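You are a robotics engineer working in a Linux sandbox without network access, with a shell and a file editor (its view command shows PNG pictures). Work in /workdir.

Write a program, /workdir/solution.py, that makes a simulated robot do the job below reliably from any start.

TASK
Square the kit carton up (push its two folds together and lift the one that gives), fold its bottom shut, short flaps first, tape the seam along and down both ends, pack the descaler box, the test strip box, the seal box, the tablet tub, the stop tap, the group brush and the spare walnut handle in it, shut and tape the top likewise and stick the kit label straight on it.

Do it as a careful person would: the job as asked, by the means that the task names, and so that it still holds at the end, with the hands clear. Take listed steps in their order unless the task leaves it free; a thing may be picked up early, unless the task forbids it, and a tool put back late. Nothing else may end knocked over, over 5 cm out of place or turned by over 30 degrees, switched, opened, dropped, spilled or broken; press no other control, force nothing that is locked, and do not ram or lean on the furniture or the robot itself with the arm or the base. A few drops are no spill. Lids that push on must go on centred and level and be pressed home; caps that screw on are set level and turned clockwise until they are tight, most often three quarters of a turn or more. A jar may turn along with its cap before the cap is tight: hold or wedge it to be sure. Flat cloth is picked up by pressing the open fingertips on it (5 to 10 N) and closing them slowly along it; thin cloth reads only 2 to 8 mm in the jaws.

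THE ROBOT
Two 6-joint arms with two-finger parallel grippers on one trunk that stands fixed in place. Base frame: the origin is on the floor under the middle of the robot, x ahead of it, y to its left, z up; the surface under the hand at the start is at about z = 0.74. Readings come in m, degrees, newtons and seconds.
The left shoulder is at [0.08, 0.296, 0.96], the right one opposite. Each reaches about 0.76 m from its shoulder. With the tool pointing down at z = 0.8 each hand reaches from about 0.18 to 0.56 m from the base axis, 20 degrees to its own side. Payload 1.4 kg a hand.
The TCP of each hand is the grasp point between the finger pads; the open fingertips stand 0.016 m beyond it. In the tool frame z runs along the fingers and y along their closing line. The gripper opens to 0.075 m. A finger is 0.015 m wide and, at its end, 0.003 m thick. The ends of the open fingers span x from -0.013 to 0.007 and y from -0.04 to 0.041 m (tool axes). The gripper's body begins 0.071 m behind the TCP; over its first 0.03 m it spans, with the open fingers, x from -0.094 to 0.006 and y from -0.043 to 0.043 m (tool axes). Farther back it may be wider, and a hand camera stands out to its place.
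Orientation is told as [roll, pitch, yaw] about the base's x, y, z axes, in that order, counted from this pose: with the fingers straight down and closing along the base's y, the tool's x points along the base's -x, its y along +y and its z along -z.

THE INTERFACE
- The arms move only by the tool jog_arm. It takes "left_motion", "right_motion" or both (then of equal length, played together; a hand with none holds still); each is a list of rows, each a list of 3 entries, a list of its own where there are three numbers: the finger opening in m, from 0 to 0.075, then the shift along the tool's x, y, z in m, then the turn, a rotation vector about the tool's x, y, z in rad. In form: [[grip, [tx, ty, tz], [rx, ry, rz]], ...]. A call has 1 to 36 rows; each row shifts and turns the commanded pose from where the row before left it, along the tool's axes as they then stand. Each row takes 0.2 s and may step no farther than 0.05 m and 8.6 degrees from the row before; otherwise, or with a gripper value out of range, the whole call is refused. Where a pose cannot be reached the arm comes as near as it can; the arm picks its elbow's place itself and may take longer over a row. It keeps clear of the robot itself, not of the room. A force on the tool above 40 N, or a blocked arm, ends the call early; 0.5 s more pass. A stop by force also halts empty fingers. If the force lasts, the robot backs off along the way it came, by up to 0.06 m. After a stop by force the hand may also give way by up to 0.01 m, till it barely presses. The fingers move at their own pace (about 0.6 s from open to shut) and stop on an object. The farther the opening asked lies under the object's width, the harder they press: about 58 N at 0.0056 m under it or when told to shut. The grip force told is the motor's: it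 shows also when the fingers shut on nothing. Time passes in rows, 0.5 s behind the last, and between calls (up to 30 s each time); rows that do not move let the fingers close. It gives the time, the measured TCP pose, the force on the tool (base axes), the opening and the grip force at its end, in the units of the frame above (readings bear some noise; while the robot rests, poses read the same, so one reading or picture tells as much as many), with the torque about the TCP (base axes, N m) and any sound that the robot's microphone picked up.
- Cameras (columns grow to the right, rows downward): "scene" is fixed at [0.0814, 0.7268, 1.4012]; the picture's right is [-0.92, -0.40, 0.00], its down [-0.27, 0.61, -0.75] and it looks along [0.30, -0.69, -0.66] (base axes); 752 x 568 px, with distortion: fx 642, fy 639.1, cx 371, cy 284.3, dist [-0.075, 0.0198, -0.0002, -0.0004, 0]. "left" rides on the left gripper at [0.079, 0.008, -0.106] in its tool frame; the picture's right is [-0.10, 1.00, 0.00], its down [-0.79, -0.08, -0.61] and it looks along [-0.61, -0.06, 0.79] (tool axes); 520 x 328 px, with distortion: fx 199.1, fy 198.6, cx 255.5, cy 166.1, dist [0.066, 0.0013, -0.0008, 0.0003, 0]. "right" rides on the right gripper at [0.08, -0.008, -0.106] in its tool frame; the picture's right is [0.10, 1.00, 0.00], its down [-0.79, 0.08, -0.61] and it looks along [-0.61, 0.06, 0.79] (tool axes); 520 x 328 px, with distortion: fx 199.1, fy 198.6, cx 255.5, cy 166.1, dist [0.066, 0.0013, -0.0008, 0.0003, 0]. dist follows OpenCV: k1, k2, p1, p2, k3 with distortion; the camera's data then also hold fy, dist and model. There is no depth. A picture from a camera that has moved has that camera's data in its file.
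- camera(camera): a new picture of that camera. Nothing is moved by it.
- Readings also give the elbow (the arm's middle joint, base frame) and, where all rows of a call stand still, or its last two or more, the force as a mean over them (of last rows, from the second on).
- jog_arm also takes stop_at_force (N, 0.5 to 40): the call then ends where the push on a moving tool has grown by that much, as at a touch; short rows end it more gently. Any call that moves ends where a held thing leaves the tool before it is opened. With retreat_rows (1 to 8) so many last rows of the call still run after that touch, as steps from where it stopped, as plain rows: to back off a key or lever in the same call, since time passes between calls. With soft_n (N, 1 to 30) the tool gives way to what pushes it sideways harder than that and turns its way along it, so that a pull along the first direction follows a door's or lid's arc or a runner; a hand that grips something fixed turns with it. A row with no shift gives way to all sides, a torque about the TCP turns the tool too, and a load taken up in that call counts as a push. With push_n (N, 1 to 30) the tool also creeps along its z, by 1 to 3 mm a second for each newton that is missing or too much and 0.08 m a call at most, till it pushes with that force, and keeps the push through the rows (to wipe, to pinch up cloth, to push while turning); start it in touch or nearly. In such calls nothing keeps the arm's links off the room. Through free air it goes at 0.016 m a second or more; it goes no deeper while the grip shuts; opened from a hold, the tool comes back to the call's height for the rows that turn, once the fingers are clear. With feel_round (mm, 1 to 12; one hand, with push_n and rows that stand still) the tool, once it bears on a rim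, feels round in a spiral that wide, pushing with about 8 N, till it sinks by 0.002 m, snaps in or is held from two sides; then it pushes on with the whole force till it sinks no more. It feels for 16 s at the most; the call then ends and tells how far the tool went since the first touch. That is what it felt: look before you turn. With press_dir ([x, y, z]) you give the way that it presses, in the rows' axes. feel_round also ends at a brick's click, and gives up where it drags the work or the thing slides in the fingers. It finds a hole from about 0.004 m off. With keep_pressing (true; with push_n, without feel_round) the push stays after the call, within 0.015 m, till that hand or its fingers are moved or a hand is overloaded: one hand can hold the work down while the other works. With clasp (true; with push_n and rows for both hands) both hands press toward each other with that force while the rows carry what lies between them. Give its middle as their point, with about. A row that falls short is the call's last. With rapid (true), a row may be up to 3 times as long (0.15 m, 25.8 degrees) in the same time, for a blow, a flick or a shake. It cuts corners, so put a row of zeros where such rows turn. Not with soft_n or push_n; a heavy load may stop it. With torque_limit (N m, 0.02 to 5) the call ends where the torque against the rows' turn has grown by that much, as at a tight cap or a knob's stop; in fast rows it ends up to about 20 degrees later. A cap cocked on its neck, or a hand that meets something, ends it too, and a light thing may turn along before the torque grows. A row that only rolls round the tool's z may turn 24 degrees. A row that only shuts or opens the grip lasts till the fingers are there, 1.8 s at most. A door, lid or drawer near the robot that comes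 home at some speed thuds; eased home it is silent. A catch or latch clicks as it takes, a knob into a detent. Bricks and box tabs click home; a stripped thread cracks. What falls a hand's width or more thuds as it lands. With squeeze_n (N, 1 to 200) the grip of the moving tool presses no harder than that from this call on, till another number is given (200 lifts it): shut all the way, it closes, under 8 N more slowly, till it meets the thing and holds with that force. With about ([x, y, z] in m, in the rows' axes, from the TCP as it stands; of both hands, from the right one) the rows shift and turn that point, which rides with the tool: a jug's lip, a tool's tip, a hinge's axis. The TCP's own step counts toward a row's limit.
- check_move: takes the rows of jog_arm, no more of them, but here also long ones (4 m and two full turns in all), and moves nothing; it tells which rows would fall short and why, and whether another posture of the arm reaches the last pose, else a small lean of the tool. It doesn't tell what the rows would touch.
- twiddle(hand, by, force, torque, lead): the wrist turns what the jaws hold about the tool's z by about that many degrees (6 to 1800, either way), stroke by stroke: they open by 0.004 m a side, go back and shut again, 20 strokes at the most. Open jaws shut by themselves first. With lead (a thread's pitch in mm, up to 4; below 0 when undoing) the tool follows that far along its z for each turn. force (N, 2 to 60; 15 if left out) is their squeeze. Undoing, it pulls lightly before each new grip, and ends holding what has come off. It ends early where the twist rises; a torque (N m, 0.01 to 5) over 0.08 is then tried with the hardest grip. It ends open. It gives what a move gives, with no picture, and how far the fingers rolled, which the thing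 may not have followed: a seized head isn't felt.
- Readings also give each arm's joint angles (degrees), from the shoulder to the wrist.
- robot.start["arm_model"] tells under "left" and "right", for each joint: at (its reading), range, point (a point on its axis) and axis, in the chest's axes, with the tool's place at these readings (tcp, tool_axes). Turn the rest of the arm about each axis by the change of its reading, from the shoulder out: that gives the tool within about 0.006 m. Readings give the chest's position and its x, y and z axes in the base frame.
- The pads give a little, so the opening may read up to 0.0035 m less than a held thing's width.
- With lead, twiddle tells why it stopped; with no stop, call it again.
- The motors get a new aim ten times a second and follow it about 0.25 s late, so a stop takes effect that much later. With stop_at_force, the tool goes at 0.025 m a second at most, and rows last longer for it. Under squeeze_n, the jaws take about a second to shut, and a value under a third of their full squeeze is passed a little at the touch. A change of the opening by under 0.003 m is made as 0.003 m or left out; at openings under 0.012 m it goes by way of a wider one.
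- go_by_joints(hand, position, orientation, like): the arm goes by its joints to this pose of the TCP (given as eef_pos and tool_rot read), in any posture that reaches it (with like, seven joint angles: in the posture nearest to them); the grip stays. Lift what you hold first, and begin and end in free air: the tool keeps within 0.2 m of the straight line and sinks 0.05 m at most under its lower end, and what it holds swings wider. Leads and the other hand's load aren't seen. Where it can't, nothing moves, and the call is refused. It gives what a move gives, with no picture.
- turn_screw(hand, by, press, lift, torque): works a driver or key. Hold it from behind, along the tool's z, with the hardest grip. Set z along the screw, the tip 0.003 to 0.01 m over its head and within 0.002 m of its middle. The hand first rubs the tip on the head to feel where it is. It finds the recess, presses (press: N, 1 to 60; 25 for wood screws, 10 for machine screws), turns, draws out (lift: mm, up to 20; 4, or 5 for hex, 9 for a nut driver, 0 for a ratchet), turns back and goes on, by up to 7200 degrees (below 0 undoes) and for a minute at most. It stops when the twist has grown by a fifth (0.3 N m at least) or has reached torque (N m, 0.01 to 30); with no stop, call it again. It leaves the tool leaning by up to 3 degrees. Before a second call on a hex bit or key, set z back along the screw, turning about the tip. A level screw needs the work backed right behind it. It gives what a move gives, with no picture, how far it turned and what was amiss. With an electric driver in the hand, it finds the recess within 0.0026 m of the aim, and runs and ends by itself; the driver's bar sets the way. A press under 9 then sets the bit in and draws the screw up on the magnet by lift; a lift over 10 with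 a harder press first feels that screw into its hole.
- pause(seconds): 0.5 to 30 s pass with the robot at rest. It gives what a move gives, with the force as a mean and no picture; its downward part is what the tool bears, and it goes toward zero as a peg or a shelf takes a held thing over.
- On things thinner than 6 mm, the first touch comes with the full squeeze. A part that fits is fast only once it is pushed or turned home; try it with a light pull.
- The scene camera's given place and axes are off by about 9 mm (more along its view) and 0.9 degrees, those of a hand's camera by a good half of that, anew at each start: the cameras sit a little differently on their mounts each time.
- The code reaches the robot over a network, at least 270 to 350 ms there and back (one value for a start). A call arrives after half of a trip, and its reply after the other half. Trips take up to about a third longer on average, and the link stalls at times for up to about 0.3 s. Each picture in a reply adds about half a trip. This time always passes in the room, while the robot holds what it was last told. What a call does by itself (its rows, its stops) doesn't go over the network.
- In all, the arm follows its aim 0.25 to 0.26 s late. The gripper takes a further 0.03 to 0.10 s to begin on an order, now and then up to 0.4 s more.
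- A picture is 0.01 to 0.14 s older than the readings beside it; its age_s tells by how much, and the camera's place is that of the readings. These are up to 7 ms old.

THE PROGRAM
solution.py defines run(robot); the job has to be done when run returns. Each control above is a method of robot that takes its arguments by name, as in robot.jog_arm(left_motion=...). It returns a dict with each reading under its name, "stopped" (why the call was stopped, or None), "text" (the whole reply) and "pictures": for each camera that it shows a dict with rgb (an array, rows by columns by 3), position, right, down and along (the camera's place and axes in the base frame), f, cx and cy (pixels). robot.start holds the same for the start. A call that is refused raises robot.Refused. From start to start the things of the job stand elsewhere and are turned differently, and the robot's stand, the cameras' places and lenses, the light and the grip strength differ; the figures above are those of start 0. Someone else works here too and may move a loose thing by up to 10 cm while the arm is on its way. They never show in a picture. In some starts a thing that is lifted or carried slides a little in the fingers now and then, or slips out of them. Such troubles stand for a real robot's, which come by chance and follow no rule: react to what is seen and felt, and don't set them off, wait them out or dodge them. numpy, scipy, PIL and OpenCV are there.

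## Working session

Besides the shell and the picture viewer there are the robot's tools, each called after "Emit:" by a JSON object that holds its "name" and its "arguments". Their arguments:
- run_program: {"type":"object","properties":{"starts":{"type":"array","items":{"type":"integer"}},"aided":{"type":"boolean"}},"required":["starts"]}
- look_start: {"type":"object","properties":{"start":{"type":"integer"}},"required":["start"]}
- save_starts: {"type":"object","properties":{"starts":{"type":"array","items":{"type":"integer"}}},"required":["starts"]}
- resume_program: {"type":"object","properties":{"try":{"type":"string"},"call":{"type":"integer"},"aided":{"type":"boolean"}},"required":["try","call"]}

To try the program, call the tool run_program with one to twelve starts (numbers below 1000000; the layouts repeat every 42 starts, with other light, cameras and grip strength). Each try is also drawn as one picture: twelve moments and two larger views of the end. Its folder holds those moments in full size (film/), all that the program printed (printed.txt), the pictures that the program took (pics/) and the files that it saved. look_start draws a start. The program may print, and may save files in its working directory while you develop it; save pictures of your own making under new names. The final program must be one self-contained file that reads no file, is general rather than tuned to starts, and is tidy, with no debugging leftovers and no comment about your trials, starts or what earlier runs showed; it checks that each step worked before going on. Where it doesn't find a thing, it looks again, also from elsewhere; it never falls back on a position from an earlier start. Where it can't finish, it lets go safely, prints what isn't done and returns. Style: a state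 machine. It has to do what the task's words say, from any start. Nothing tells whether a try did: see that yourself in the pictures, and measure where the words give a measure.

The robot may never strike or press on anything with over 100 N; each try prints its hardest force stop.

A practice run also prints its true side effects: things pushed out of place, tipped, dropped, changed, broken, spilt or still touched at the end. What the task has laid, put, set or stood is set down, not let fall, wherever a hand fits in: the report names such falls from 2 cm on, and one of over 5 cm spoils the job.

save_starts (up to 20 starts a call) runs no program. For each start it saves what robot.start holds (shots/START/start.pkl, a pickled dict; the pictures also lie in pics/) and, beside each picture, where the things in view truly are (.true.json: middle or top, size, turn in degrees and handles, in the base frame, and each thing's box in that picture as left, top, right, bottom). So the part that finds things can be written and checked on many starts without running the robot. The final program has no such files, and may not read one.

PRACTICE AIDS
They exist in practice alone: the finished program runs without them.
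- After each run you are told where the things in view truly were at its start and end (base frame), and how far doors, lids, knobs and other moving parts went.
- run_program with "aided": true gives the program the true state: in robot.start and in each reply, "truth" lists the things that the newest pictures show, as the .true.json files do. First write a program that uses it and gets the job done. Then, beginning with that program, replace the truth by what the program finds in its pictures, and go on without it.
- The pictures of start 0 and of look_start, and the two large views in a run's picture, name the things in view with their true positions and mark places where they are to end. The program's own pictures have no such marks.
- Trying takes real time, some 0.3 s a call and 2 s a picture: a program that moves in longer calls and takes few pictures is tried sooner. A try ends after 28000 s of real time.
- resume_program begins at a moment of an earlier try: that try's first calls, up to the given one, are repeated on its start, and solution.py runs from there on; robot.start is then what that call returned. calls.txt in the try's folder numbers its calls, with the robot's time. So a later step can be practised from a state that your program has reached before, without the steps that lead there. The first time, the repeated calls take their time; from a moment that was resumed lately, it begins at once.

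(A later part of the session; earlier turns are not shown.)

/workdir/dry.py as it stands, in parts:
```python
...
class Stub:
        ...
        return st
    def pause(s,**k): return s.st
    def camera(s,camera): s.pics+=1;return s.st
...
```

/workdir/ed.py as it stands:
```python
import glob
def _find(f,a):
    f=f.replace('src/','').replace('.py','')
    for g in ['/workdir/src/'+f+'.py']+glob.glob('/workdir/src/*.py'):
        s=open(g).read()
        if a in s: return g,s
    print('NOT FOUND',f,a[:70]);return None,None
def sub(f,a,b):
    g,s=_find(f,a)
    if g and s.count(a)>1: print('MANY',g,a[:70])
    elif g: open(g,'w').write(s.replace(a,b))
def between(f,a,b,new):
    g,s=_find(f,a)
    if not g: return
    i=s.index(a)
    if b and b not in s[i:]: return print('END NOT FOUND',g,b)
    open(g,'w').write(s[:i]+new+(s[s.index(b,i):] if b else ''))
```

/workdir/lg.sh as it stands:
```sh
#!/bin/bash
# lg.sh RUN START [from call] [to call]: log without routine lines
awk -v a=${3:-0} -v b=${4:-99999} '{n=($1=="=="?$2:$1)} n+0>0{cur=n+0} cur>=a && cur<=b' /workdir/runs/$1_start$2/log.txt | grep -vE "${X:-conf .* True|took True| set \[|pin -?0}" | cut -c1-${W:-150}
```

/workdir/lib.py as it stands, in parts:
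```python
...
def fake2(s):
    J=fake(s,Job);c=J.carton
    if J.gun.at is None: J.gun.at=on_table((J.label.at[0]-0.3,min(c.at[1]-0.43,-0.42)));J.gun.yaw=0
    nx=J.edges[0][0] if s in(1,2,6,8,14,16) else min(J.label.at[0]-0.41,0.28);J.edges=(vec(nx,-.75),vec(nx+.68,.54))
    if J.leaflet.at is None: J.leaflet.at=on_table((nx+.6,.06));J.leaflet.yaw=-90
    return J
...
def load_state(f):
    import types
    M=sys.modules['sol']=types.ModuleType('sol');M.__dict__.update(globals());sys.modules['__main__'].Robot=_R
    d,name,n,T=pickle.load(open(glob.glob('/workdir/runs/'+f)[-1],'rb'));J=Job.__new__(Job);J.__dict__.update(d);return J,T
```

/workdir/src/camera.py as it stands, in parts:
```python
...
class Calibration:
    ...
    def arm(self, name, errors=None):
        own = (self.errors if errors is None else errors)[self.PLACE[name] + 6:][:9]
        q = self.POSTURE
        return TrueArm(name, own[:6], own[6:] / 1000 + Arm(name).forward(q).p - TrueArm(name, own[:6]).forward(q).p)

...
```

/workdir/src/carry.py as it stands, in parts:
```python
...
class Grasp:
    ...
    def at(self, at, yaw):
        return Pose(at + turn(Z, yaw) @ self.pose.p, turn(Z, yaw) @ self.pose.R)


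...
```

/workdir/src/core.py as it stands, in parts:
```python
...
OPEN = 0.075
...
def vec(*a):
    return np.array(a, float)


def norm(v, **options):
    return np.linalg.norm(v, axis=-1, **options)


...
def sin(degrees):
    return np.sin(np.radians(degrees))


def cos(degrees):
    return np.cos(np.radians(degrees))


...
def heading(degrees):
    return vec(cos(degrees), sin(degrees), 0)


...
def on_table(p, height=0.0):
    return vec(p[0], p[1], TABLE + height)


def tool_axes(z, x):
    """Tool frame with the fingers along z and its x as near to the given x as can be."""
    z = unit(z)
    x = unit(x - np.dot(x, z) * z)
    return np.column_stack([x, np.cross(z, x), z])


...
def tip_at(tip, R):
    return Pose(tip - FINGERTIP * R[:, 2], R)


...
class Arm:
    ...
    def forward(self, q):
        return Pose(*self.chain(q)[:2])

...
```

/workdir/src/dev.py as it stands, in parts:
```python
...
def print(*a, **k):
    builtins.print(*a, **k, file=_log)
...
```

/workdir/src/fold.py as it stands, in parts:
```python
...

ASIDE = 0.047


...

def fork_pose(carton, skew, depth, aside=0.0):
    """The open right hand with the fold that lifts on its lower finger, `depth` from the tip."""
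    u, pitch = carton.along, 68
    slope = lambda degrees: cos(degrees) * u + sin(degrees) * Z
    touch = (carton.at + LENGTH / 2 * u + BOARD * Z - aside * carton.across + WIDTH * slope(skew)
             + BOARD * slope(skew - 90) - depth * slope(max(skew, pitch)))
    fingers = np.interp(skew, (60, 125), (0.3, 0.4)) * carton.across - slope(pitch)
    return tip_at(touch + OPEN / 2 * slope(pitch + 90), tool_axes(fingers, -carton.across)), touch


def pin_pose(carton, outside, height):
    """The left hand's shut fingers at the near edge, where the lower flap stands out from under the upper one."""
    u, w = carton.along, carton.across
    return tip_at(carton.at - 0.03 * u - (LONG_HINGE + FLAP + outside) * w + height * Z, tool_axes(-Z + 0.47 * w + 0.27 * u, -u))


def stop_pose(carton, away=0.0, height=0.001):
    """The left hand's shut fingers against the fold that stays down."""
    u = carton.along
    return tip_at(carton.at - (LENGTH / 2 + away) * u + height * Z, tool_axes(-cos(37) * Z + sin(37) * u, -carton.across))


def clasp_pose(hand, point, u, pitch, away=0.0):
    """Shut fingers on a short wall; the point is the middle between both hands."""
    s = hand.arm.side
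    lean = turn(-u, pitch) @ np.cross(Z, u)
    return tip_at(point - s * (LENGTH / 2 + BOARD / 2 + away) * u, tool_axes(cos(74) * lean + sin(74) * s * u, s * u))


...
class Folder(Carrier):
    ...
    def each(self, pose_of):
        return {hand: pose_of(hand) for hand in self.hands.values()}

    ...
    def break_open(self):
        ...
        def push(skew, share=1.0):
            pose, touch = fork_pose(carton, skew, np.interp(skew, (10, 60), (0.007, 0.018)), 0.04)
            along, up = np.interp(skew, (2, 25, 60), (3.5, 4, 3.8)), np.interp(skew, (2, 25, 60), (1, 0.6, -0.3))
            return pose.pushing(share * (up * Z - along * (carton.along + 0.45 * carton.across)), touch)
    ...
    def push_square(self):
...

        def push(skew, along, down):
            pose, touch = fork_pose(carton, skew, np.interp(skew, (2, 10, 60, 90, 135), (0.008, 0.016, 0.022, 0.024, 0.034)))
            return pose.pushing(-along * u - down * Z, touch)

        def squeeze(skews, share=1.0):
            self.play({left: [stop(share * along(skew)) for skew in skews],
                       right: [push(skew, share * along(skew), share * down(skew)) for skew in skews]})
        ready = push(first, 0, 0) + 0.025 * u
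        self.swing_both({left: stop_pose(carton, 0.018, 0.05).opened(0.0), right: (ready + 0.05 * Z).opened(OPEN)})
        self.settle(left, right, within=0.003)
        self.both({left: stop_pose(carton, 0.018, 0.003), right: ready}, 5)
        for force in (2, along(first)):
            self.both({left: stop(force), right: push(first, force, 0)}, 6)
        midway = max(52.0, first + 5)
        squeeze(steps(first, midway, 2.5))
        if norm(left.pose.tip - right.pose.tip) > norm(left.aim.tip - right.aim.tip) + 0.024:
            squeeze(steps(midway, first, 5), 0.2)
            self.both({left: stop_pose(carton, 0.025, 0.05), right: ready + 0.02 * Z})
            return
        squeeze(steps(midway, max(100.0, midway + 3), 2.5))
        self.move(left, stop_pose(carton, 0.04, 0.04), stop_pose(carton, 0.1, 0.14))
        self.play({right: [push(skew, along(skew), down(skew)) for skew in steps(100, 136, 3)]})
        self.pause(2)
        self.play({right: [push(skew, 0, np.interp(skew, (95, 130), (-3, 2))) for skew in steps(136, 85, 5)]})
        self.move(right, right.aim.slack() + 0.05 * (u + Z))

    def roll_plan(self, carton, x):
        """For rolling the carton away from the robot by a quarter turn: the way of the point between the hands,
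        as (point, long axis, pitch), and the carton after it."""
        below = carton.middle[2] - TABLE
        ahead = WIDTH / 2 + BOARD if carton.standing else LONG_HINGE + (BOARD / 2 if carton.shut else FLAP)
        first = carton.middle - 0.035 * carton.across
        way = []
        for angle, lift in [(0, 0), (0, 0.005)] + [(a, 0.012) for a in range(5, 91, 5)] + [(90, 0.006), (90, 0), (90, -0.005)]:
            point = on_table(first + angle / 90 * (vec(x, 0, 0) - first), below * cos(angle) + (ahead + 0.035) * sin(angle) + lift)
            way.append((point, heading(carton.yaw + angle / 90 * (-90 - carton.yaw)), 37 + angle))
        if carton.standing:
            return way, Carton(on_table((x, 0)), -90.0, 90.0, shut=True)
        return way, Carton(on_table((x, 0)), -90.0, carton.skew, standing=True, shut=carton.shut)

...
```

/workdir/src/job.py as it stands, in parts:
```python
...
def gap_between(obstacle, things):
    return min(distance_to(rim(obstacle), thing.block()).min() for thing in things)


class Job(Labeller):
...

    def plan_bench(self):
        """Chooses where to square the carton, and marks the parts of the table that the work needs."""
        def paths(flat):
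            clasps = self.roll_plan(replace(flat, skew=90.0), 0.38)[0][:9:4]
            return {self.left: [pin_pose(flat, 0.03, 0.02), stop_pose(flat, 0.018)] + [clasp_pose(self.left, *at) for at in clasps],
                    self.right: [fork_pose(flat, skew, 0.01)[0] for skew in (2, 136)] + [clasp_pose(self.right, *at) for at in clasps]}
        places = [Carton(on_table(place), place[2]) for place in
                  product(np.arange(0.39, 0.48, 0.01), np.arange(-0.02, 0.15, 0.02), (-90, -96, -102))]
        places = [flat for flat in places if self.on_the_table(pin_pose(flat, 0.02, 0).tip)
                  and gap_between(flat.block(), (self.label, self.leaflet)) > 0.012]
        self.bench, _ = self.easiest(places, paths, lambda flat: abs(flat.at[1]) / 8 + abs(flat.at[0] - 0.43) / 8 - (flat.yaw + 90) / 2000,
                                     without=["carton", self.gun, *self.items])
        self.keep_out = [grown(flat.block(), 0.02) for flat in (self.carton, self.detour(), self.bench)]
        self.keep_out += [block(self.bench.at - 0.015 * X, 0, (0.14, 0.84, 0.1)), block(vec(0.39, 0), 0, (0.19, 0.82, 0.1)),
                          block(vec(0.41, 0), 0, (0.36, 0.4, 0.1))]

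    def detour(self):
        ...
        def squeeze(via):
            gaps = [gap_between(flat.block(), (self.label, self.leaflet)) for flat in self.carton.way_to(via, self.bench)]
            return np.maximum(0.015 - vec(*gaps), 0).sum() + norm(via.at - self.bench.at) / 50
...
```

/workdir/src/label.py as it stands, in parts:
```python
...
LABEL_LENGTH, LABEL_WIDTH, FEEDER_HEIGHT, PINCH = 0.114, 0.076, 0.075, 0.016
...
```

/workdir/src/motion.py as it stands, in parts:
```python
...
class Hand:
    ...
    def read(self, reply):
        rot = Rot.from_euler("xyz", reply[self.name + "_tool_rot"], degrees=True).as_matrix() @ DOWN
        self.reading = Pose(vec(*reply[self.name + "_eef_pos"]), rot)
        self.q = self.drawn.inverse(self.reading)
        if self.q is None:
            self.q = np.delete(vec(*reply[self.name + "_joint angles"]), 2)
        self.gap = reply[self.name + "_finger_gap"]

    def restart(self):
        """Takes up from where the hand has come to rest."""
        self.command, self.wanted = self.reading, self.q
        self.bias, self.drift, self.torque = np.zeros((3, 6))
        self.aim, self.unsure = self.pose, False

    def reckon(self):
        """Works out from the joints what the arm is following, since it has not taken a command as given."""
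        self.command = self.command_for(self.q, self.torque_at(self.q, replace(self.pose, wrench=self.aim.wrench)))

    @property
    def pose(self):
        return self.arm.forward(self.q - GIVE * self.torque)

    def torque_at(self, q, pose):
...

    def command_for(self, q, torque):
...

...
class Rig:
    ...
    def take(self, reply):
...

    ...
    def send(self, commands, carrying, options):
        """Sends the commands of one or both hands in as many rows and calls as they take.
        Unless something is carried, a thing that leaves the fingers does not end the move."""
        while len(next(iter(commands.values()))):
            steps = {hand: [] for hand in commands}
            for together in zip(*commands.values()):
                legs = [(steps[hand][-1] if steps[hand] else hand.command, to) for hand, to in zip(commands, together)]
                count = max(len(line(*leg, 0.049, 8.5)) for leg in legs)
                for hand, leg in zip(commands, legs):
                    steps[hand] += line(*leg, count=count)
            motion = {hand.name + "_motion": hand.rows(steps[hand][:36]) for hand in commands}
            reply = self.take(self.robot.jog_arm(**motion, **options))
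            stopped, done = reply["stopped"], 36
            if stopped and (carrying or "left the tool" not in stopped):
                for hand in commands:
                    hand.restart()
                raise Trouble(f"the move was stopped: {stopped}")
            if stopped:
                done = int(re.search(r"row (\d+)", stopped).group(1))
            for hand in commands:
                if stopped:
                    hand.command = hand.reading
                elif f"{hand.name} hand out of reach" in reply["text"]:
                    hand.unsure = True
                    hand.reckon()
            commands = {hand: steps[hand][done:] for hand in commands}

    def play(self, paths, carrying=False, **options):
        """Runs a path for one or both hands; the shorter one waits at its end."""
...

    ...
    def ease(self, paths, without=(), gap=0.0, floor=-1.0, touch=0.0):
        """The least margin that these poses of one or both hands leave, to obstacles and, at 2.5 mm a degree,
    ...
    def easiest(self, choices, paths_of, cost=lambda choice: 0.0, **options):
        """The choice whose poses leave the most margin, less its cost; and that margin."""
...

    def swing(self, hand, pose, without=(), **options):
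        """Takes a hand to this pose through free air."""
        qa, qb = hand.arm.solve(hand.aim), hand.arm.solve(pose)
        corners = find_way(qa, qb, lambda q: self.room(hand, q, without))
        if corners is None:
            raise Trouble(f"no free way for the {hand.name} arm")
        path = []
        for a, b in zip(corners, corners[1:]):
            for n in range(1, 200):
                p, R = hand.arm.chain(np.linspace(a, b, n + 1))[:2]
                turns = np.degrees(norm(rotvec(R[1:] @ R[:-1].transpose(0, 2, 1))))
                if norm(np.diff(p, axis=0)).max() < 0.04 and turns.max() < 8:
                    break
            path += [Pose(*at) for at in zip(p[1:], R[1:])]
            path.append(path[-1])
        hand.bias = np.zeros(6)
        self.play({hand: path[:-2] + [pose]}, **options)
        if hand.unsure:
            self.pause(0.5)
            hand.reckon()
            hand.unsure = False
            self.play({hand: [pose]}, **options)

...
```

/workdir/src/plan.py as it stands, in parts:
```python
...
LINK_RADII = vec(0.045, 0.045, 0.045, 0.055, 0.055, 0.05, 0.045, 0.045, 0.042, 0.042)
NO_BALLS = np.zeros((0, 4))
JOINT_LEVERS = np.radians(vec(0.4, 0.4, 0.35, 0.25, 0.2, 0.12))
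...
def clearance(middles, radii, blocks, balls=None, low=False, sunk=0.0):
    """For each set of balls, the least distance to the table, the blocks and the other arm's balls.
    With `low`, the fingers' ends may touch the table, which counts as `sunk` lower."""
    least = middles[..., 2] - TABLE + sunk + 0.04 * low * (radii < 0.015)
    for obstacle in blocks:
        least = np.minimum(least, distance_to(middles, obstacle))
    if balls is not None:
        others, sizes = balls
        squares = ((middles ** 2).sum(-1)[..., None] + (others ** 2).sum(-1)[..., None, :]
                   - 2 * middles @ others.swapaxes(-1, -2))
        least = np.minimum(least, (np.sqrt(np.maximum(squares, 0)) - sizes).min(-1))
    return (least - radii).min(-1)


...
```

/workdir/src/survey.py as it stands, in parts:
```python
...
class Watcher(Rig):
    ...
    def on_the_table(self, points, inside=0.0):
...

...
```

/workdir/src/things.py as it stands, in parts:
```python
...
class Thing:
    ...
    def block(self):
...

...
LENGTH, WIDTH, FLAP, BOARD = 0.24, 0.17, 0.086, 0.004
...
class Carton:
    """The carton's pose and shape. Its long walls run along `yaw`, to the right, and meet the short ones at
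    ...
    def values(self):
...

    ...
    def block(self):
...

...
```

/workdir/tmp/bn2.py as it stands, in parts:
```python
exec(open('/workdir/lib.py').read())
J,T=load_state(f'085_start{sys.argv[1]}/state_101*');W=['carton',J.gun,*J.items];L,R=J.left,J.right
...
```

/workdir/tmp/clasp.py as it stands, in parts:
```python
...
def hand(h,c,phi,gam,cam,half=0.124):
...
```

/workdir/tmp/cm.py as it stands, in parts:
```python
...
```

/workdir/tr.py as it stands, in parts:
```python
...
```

```bash
cd /workdir && python3 tmp/cm.py 085_start11 150 345 'spare walnut handle' | awk '{k=$2 $3 $4 $5 $6; if(k!=l)print; l=k}' | cut -c1-100 | head -30; python3 tr.py 085_start11 198 204 l | cut -c1-70; python3 tr.py 085_start11 229 235 l | cut -c1-70; X=zzz W=110 ./lg.sh 085 11 293 344 | grep -v '^!!' | head
```

```text
150  [666 128 754] y-124 t0 l[303 471 833] g50 r[ 395 -590  839] g38 
203  [678 124 754] y-160 t0 l[653 127 779] g0 r[ 395 -591  840] g38 
204  [678 124 754] y-160 t1 l[653 127 779] g0 r[ 395 -591  840] g38 
205  [679 124 754] y-160 t0 l[648 128 770] g70 r[ 395 -591  840] g38 
218  [679 124 754] y-161 t0 l[666 135 766] g71 r[ 395 -591  840] g38 
219  [695 119 754] y167 t4 l[672 133 777] g1 r[ 395 -591  840] g38 
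221  [694 118 754] y-177 t0 l[666 135 766] g71 r[ 395 -591  840] g38 
299  [698 120 754] y160 t0 l[716 115 777] g0 r[ 269 -422  991] g75 
315  [698 119 754] y162 t0 l[678 125 757] g31 r[ 269 -422  991] g75 
316  [698 121 760] y162 t0 l[678 124 764] g31 r[ 269 -422  991] g75 
317  [680 125 784] y162 t0 l[659 128 789] g31 r[ 269 -422  991] g75 
318  [502 485 798] y122 t2 l[487 500 804] g31 r[ 269 -422  991] g75 
319  [499 484 797] y122 t1 l[483 500 803] g31 r[ 269 -422  991] g75 
320  [498 484 797] y121 t1 l[483 500 802] g31 r[ 269 -422  991] g75 
321  [498 486 795] y121 t1 l[483 501 800] g31 r[ 269 -422  991] g75 
322  [512 475 765] y122 t1 l[498 488 771] g31 r[ 269 -422  991] g75 
323  [513 474 755] y122 t0 l[498 488 760] g31 r[ 269 -422  991] g75 
324  [513 474 754] y122 t0 l[498 487 758] g46 r[ 269 -422  991] g75 
198 l [646 128 795] off[3 0 1] F[ 8 -3 0] g71 l[435 42 749] [2.0]
199 l [642 128 791] off[ 0 0 -2] F[ 2 -1 1] g71 l[435 42 749] [2.0]
200 l [641 129 790] off[-1 1 -4] F[ 2 -1 -1] g71 l[435 42 749] [2.0]
201 l [641 129 790] off[-1 1 -4] F[ 3 -1 -1] g71 l[435 42 749] [2.0]
202 l [655 129 757] off[-2 0 4] F[-2 1 0] g71 l[435 42 749] [2.0]
203 l [663 127 767] off[ 7 -1 13] F[-1 0 3] g0 l[435 42 749] [2.0]
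204 l [663 127 767] off[ 6 -2 13] F[1 0 1] g0 l[435 42 749] [2.0]
229 l [663 141 812] off[0 2 0] F[-1 0 1] g71 l[435 42 749] [2.0]
230 l [678 138 778] off[-6 2 -8] F[-6 1 1] g71 l[435 42 749] [2.0]
231 l [684 136 786] off[0 1 0] F[ 3 0 -1] g71 l[435 42 749] [2.0]
232 l [694 131 740] off[-3 4 -7] F[-4 0 1] g71 l[435 42 749] [2.0]
233 l [714 125 777] off[16 -2 29] F[-1 0 1] g71 l[435 42 749] [2.0]
234 l [713 125 776] off[16 -2 29] F[0 0 1] g71 l[435 42 749] [2.0]
235 l [681 140 829] off[ 7 -2 17] F[-7 0 -1] g71 l[435 42 749] [2.0]
293 conf nut handle True q0.66 v0.9 3,3,-5
306 spot nut handle True q0.54 v2.0 27,-8,3
306 took False l z[-0.8  0.  -0.6] tw-33 gap75
309 conf nut handle True q0.57 v1.0 20,-8,1
317 took True l z[ 0.8  0.2 -0.6] tw0 gap31
325 set [0.52 0.45] 2,-19,-2 
328 conf seal box True q0.80 v1.0 -1,2,2
336 took True l z[-0.3  0.  -1. ] tw0 gap49
342 546s let go | l [0.519 0.561 0.769] off[4 1 5] 1d g49  y-87 t0 th=2 
344 set [0.52 0.56] -3,-1,1 
```

```bash
cd /workdir && W=110 ./lg.sh 085 44 512 594 | cut -c1-100| grep -v "^=="; W=110 ./lg.sh 085 11 902 1030 | grep -v '^!!'| grep -v "^==" | cut -c1-100;  W=110 ./lg.sh 085 44 594 783 | grep -v '^!!' | grep -v "^==" | cut -c1-100
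```

```text
512 tape True ['TTTTTTTTTTTTTTTTTTTTTTT', 'TTTT', 'TTTT'] y-33 t90 th=89 bb=90 fb=90 lb=90 rb=90 
!! ['left hand out of reach, approached as far as the arm can: row 2 (row 2: the arm would meet the 
!! ['left hand out of reach, approached as far as the arm can: row 1 (row 1: the arm would meet the 
526 952s slide  y-79 t90 th=89 bb=90 fb=90 lb=90 rb=90 
534 SEE q0.94 n3 444 -33 y-78 s90 f90/90 err [ 0 -2  1] max 4 y-79 t90 th=89 bb=90 fb=90 lb=90 rb=90
546 981s slide  y-87 t90 th=89 bb=90 fb=90 lb=90 rb=90 
552 SEE q0.94 n3 451 -25 y-86 s90 f90/90 err [-1 -1  1] max 4 y-87 t90 th=89 bb=90 fb=90 lb=90 rb=90
559 1013s roll  y-91 t180 th=89 fb=90 lb=90 rb=90 
565 SEE q0.92 n3 366 1 y-93 s90 f0/0 err [-6  0  1] max 10 y-91 t180 th=89 lb=90 rb=90 
575 1045s slide  y-88 t180 th=89 fb=90 lb=90 rb=90 
581 SEE q0.93 n3 380 1 y-88 s90 f0/0 err [1 1 1] max 3 y-88 t180 th=89 fb=90 lb=90 
588 1077s roll  y-91 t90 th=89 lb=90 rb=90 
594 SEE q0.90 n3 371 3 y-91 s90 f0/0 err [0 2 1] max 4 y-91 t90 th=89 lb=90 
902 tape True ['TTTTTTTTTTTTTTTTTTTTTTT', 'TTTT', 'TTTT'] y-18 t90 th=89 fb=90 lb=90 rb=90 
917 1572s slide  y-92 t90 th=89 bb=90 fb=90 lb=90 rb=90 
923 SEE q0.93 n3 484 -52 y-92 s90 f90/90 err [-2 -3  1] max 4 y-92 t90 th=89 fb=90 lb=90 rb=90 
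933 1606s roll  y-96 t90 th=89 bb=90 fb=90 ft=-3 rb=90 
939 SEE q0.89 n3 453 10 y-73 s90 f90/90 err [1 0 1] max 2 y-74 t90 th=89 fb=90 lb=90 rb=90 
952 1642s slide  y-89 t90 th=89 bb=90 fb=90 lb=90 rb=90 
958 SEE q0.93 n3 492 -39 y-89 s90 f90/90 err [-3 -2  1] max 5 y-89 t90 th=89 fb=90 lb=90 rb=90 
968 1677s roll  y-90 t90 th=89 bb=90 fb=90 rb=90 
980 SEE q0.93 n6 350 49 y-25 s90 f0/0 err [30 76  0] max 82 y-26 t0 th=89 bb=90 lb=90 
997 1730s slide  y-42 t0 th=89 bb=90 
1005 SEE q0.88 n3 331 -28 y-91 s90 f0/0 err [14 13  0] max 52 y-42 t0 th=89 bb=90 rb=90 
Trouble in turn_over: the move was stopped: stopped in row 6 (left hand): the force on the tool pass
1022 SEE q0.92 n3 333 -10 y-93 s90 f0/0 err [50 32  0] max 114 y-53 t0 th=89 bb=90 rb=90 
594 SEE q0.90 n3 371 3 y-91 s90 f0/0 err [0 2 1] max 4 y-91 t90 th=89 lb=90 
610 spot scaler box True q0.65 v2.0 1,1,0
610 took False l z[-0.1  0.  -1. ] tw0 gap75
641 1176s let go | l [ 0.333 -0.001  0.796] off[ 5 -5 11] 2d g48  y-90 t90 th=89 bb=90 rb=90 
644 inside scaler box ('3 -48 24', 0, 0) 
662 inside  strip box ('1 60 17', 0, 3) 
681 inside nut handle ('2 24 20', 0, 2) 
695 1280s let go | l [0.362 0.428 0.768] off[7 3 7] 2d g17  y-90 t90 th=89 rb=90 
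716 1318s let go | l [ 0.361 -0.001  0.777] off[ 2 -1 10] 1d g18  y-90 t90 th=89 bb=90 fb=90 rb=90 
719 inside roup brush ('15 -8 22', 0, 0) 
737 inside seal box ('4 54 44', 2, 9) 
754 inside tablet tub ('-1 -42 61', 80, 0) 
777 inside stop tap ('-3 47 76', 0, 9) 
783 SEE q0.91 n3 370 -1 y-89 s90 f0/0 err [1 2 1] max 3 y-90 t90 th=89 lb=90 rb=90 
```

```bash
cd /workdir && cp -r src old/src_085 && python3 - <<'E'
from ed import *
# ---- motion
between('motion','    def restart(self):','    def reckon(self):','''    def restart(self):
        """Takes up from where the hand has come to rest, after the arm has made that its command."""
        self.command, self.wanted, self.unsure = self.reading, self.q, False
        self.drift, self.torque = np.zeros((2, 6))
        self.relax()

    def relax(self):
        """Aims at no more than staying where the hand is."""
        self.aim, self.bias = self.pose, np.zeros(6)

''')
sub('motion','''        self.command = self.command_for(self.q, self.torque_at(self.q, replace(self.pose, wrench=self.aim.wrench)))
''','''        self.command = self.command_for(self.q, self.torque_at(self.q, replace(self.pose, wrench=self.aim.wrench)))
        self.unsure = True
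''')
sub('motion','''                    hand.unsure = True
                    hand.reckon()
''','''                    hand.reckon()
''')
between('motion','    def swing(self, hand, pose','        qa, qb = hand','''    def anchor(self, hand):
        """Gives a free hand its present pose as a command, from which the shifts of the rows count anew."""
        name, aim = hand.name, hand.aim
        self.take(self.robot.go_by_joints(hand=name, position=self.reply[name + "_eef_pos"], orientation=self.reply[name + "_tool_rot"],
                                          like=self.reply[name + "_joint angles"]))
        hand.command, hand.unsure = command, False

    def swing(self, hand, pose, without=(), **options):
        """Takes a hand to this pose through free air."""
        if hand.unsure:
            self.anchor(hand)
''')
sub('motion','name, aim = hand.name, hand.aim','name, command = hand.name, hand.reading')
between('motion','''        if hand.unsure:
            self.pause(0.5)''','    def pause(','''        if hand.unsure or norm(hand.pose.p - hand.arm.forward(qb).p) > 0.018:
            self.anchor(hand)
            self.play({hand: [pose]}, **options)

''')
sub('plan','''squares, 0)) - sizes).min(-1))''','''squares, 0)) - sizes).min(-1) - SHYNESS)''')
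sub('plan','''NO_BALLS = np''','''SHYNESS = 0.022     # the arms refuse to come nearer to each other
NO_BALLS = np''')
# ---- fold
sub('fold','def fork_pose(carton, skew, depth, aside=0.0):','def fork_pose(carton, skew, depth):')
sub('fold','- aside * carton.across + WIDTH * slope(skew)','- FORK_ASIDE * carton.across + WIDTH * slope(skew)')
sub('fold','ASIDE = 0.047\n','ASIDE, FORK_ASIDE = 0.047, 0.035      # how far on the near side of the middle the fingers touch short flaps and folds\n')
sub('fold','(0.007, 0.018)), 0.04)','(0.007, 0.018)))')
between('fold','def stop_pose(','def clasp_pose','''def stop_pose(carton, away=0.0, height=0.001, lean=37):
    """The left hand's shut fingers against the fold that stays down."""
    u, w = carton.along, carton.across
    return tip_at(carton.at - (LENGTH / 2 + away) * u - FORK_ASIDE * w + height * Z, tool_axes(sin(lean) * u - cos(lean) * Z, -w))


''')
sub('fold','stop_pose(carton, 0.04, 0.04), stop_pose(carton, 0.1, 0.14))','stop_pose(carton, 0.04, 0.04), stop_pose(carton, 0.14, 0.1, 15))')
sub('fold','ready = push(first, 0, 0) + 0.025 * u','ready = push(first, 0, 0) + 0.02 * u')
sub('fold','''            point = on_table(first + angle / 90 * (vec(x, 0, 0) - first), below * cos(angle) + (ahead + 0.035) * sin(angle) + lift)
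            way.append((point, heading(carton.yaw + angle / 90 * (-90 - carton.yaw)), 37 + angle))''',
'''            share = min(angle / 60, 1.0)
            place = first + vec(angle / 90 * (x - first[0]), -share * first[1], 0)
            point = on_table(place, below * cos(angle) + (ahead + 0.035) * sin(angle) + lift)
            way.append((point, heading(carton.yaw + share * (-90 - carton.yaw)), 37 + angle))''')
# ---- job: bench
between('job','    def plan_bench(self):','        self.keep_out = [grown','''    def leeway(self, flat):
        """The room between the flat carton and what stands on the table."""
        return gap_between(flat.block(), (replace(self.label, size=(0.12, 0.118, FEEDER_HEIGHT), offset=0.026 * Y), self.leaflet))

    def clasps(self, carton):
        return self.each(lambda hand: [clasp_pose(hand, *at) for at in self.roll_plan(carton, 0.38)[0][:13:4]])

    def plan_bench(self):
        """Chooses where to square the carton, and marks the parts of the table that the work needs."""
        def paths(flat):
            return {self.left: [pin_pose(flat, 0.03, 0.02), pin_pose(flat, 0.016, 0), stop_pose(flat, 0.018)],
                    self.right: [fork_pose(flat, 2, 0.007)[0] + 0.02 * flat.along] + [fork_pose(flat, skew, 0.03)[0] for skew in (60, 136)]}
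        places = [Carton(on_table(place), place[2]) for place in
                  product(np.arange(0.39, 0.48, 0.01), np.arange(-0.04, 0.19, 0.02), range(-87, -109, -3))]
        costs = {flat: (abs(flat.at[1]) + abs(flat.at[0] - 0.44)) / 20 + abs(flat.yaw + 92) / 3000
                 + max(0.0, 0.01 - self.ease(self.clasps(replace(flat, skew=90.0)), ["carton", self.gun, *self.items])) / 2
                 for flat in places if self.on_the_table(pin_pose(flat, 0.02, 0).tip) and self.leeway(flat) > 0.012}
        self.bench, _ = self.easiest(costs, paths, costs.get, without=["carton", self.gun, *self.items], gap=OPEN, touch=0.01)
''')
sub('job','gaps = [gap_between(flat.block(), (self.label, self.leaflet)) for flat','gaps = [self.leeway(flat) for flat')
E
cat > tmp/bn3.py <<'E'
exec(open('/workdir/lib.py').read())
W=lambda J:['carton',J.gun,*J.items]
for s in sys.argv[1:]:
    J,T=load_state(f'085_start{s}/state_101_*') if not s.startswith('f') else (fake2(int(s[1:])),0)
    t0=time.time();J.plan_bench();b=J.bench;L,R=J.left,J.right;cl=J.roll_plan(replace(b,skew=90.),0.38)[0][:13:4]
    e=lambda h,P,gap=0:' '.join('%3.0f'%(1000*J.ease({h:[p]},W(J),gap=gap)) for p in P)
    print(s,b.values[:3],'pin',e(L,(pin_pose(b,.03,.02),pin_pose(b,.016,.001))),'stop',e(L,[stop_pose(b,.018),stop_pose(b,.14,.1,15)]),'fork',e(R,[fork_pose(b,2,.007)[0]+.02*b.along,fork_pose(b,136,.034)[0]],OPEN),'clasp',e(L,[clasp_pose(L,*a) for a in cl]),e(R,[clasp_pose(R,*a) for a in cl]),'gap %.0f'%(1000*J.leeway(b)),'%.1fs'%(time.time()-t0))
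E
python3 tmp/bn3.py 4 5 7 8 10 11 12 13 16 44 45 48 f0 f1 f9 f14 f15 f17 f18 f19
```

```text
4 [  0.44   0.   -93.  ] pin  11  11 stop  14  40 fork  22  40 clasp  19  26  30  32  19  40  38  38 gap 57 2.9s
5 [  0.43   0.   -93.  ] pin   4   2 stop  14  40 fork  22  40 clasp  19  35  38  40  19  40  40  40 gap 13 5.0s
7 [  0.44   0.   -93.  ] pin  11  11 stop  14  40 fork  22  40 clasp  19  23  27  29  19  35  34  35 gap 24 6.1s
8 [  0.44   0.12 -87.  ] pin   9   8 stop  14  40 fork   2  40 clasp  19  25  31  32  15   7  19  35 gap 22 2.6s
10 [  0.43   0.   -96.  ] pin   5   5 stop  14  40 fork  22  40 clasp  19  27  32  34  13  40  34  33 gap 15 5.0s
11 [  0.44   0.   -93.  ] pin  11  11 stop  14  40 fork  22  40 clasp  19  28  32  34  19  40  40  40 gap 87 3.3s
12 [  0.44   0.18 -87.  ] pin   9   8 stop  14  40 fork  22  40 clasp  11  38  39  38  19   7  14  29 gap 30 3.3s
13 [  0.44   0.   -93.  ] pin  11  11 stop  14  40 fork  22  40 clasp  19  31  34  36  19  29  28  30 gap 136 3.2s
16 [  0.44   0.14 -87.  ] pin   9   8 stop  14  40 fork -12  40 clasp  19  31  35  37  13  10  20  32 gap 27 1.8s
44 [  0.44   0.   -93.  ] pin  11  11 stop  14  40 fork  22  40 clasp  19  24  28  31  19  35  33  33 gap 39 5.9s
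45 [  0.44   0.04 -93.  ] pin  11  11 stop  14  40 fork  22  40 clasp  19  31  37  39  19  40  36  33 gap 16 5.6s
48 [  0.44   0.   -93.  ] pin  11  11 stop  14  40 fork  22  40 clasp  19  23  27  30  19  34  32  33 gap 85 3.4s
f0 [  0.44   0.   -93.  ] pin  11  11 stop  14  40 fork  22  40 clasp  19  29  32  34  19  36  34  34 gap 19 5.9s
f1 [  0.44   0.   -93.  ] pin  11  11 stop  14  40 fork  22  40 clasp  19  29  32  34  19  36  34  34 gap 59 6.7s
f9 [  0.44   0.   -93.  ] pin  11  11 stop  14  40 fork  22  40 clasp  19  29  32  34  19  36  34  34 gap 59 4.6s
f14 [  0.44   0.   -93.  ] pin  11  11 stop  14  40 fork  22  40 clasp  19  29  32  34  19  36  34  34 gap 45 6.2s
f15 [  0.44   0.   -93.  ] pin  11  11 stop  14  40 fork  22  40 clasp  19  29  32  34  19  36  34  34 gap 76 4.1s
f17 [  0.44   0.02 -93.  ] pin  11  11 stop  14  40 fork  22  40 clasp  19  26  32  34  19  40  35  34 gap 13 6.0s
f18 [  0.44   0.   -93.  ] pin  11  11 stop  14  40 fork  22  40 clasp  19  29  32  34  19  36  34  34 gap 18 5.7s
f19 [  0.44   0.   -93.  ] pin  11  11 stop  14  40 fork  22  40 clasp  19  29  32  34  19  36  34  34 gap 42 5.6s
```

```bash
cd /workdir && cat src/ORDER && wc -l src/*.py
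```

```text
core.py
plan.py
motion.py
camera.py
things.py
survey.py
carry.py
fold.py
tape.py
pack.py
label.py
job.py
   166 src/camera.py
   182 src/carry.py
   241 src/core.py
   177 src/dev.py
     6 src/devtail.py
   347 src/fold.py
   344 src/job.py
    98 src/label.py
   230 src/motion.py
    73 src/pack.py
   110 src/plan.py
   160 src/survey.py
   180 src/tape.py
   381 src/things.py
  2695 total
```

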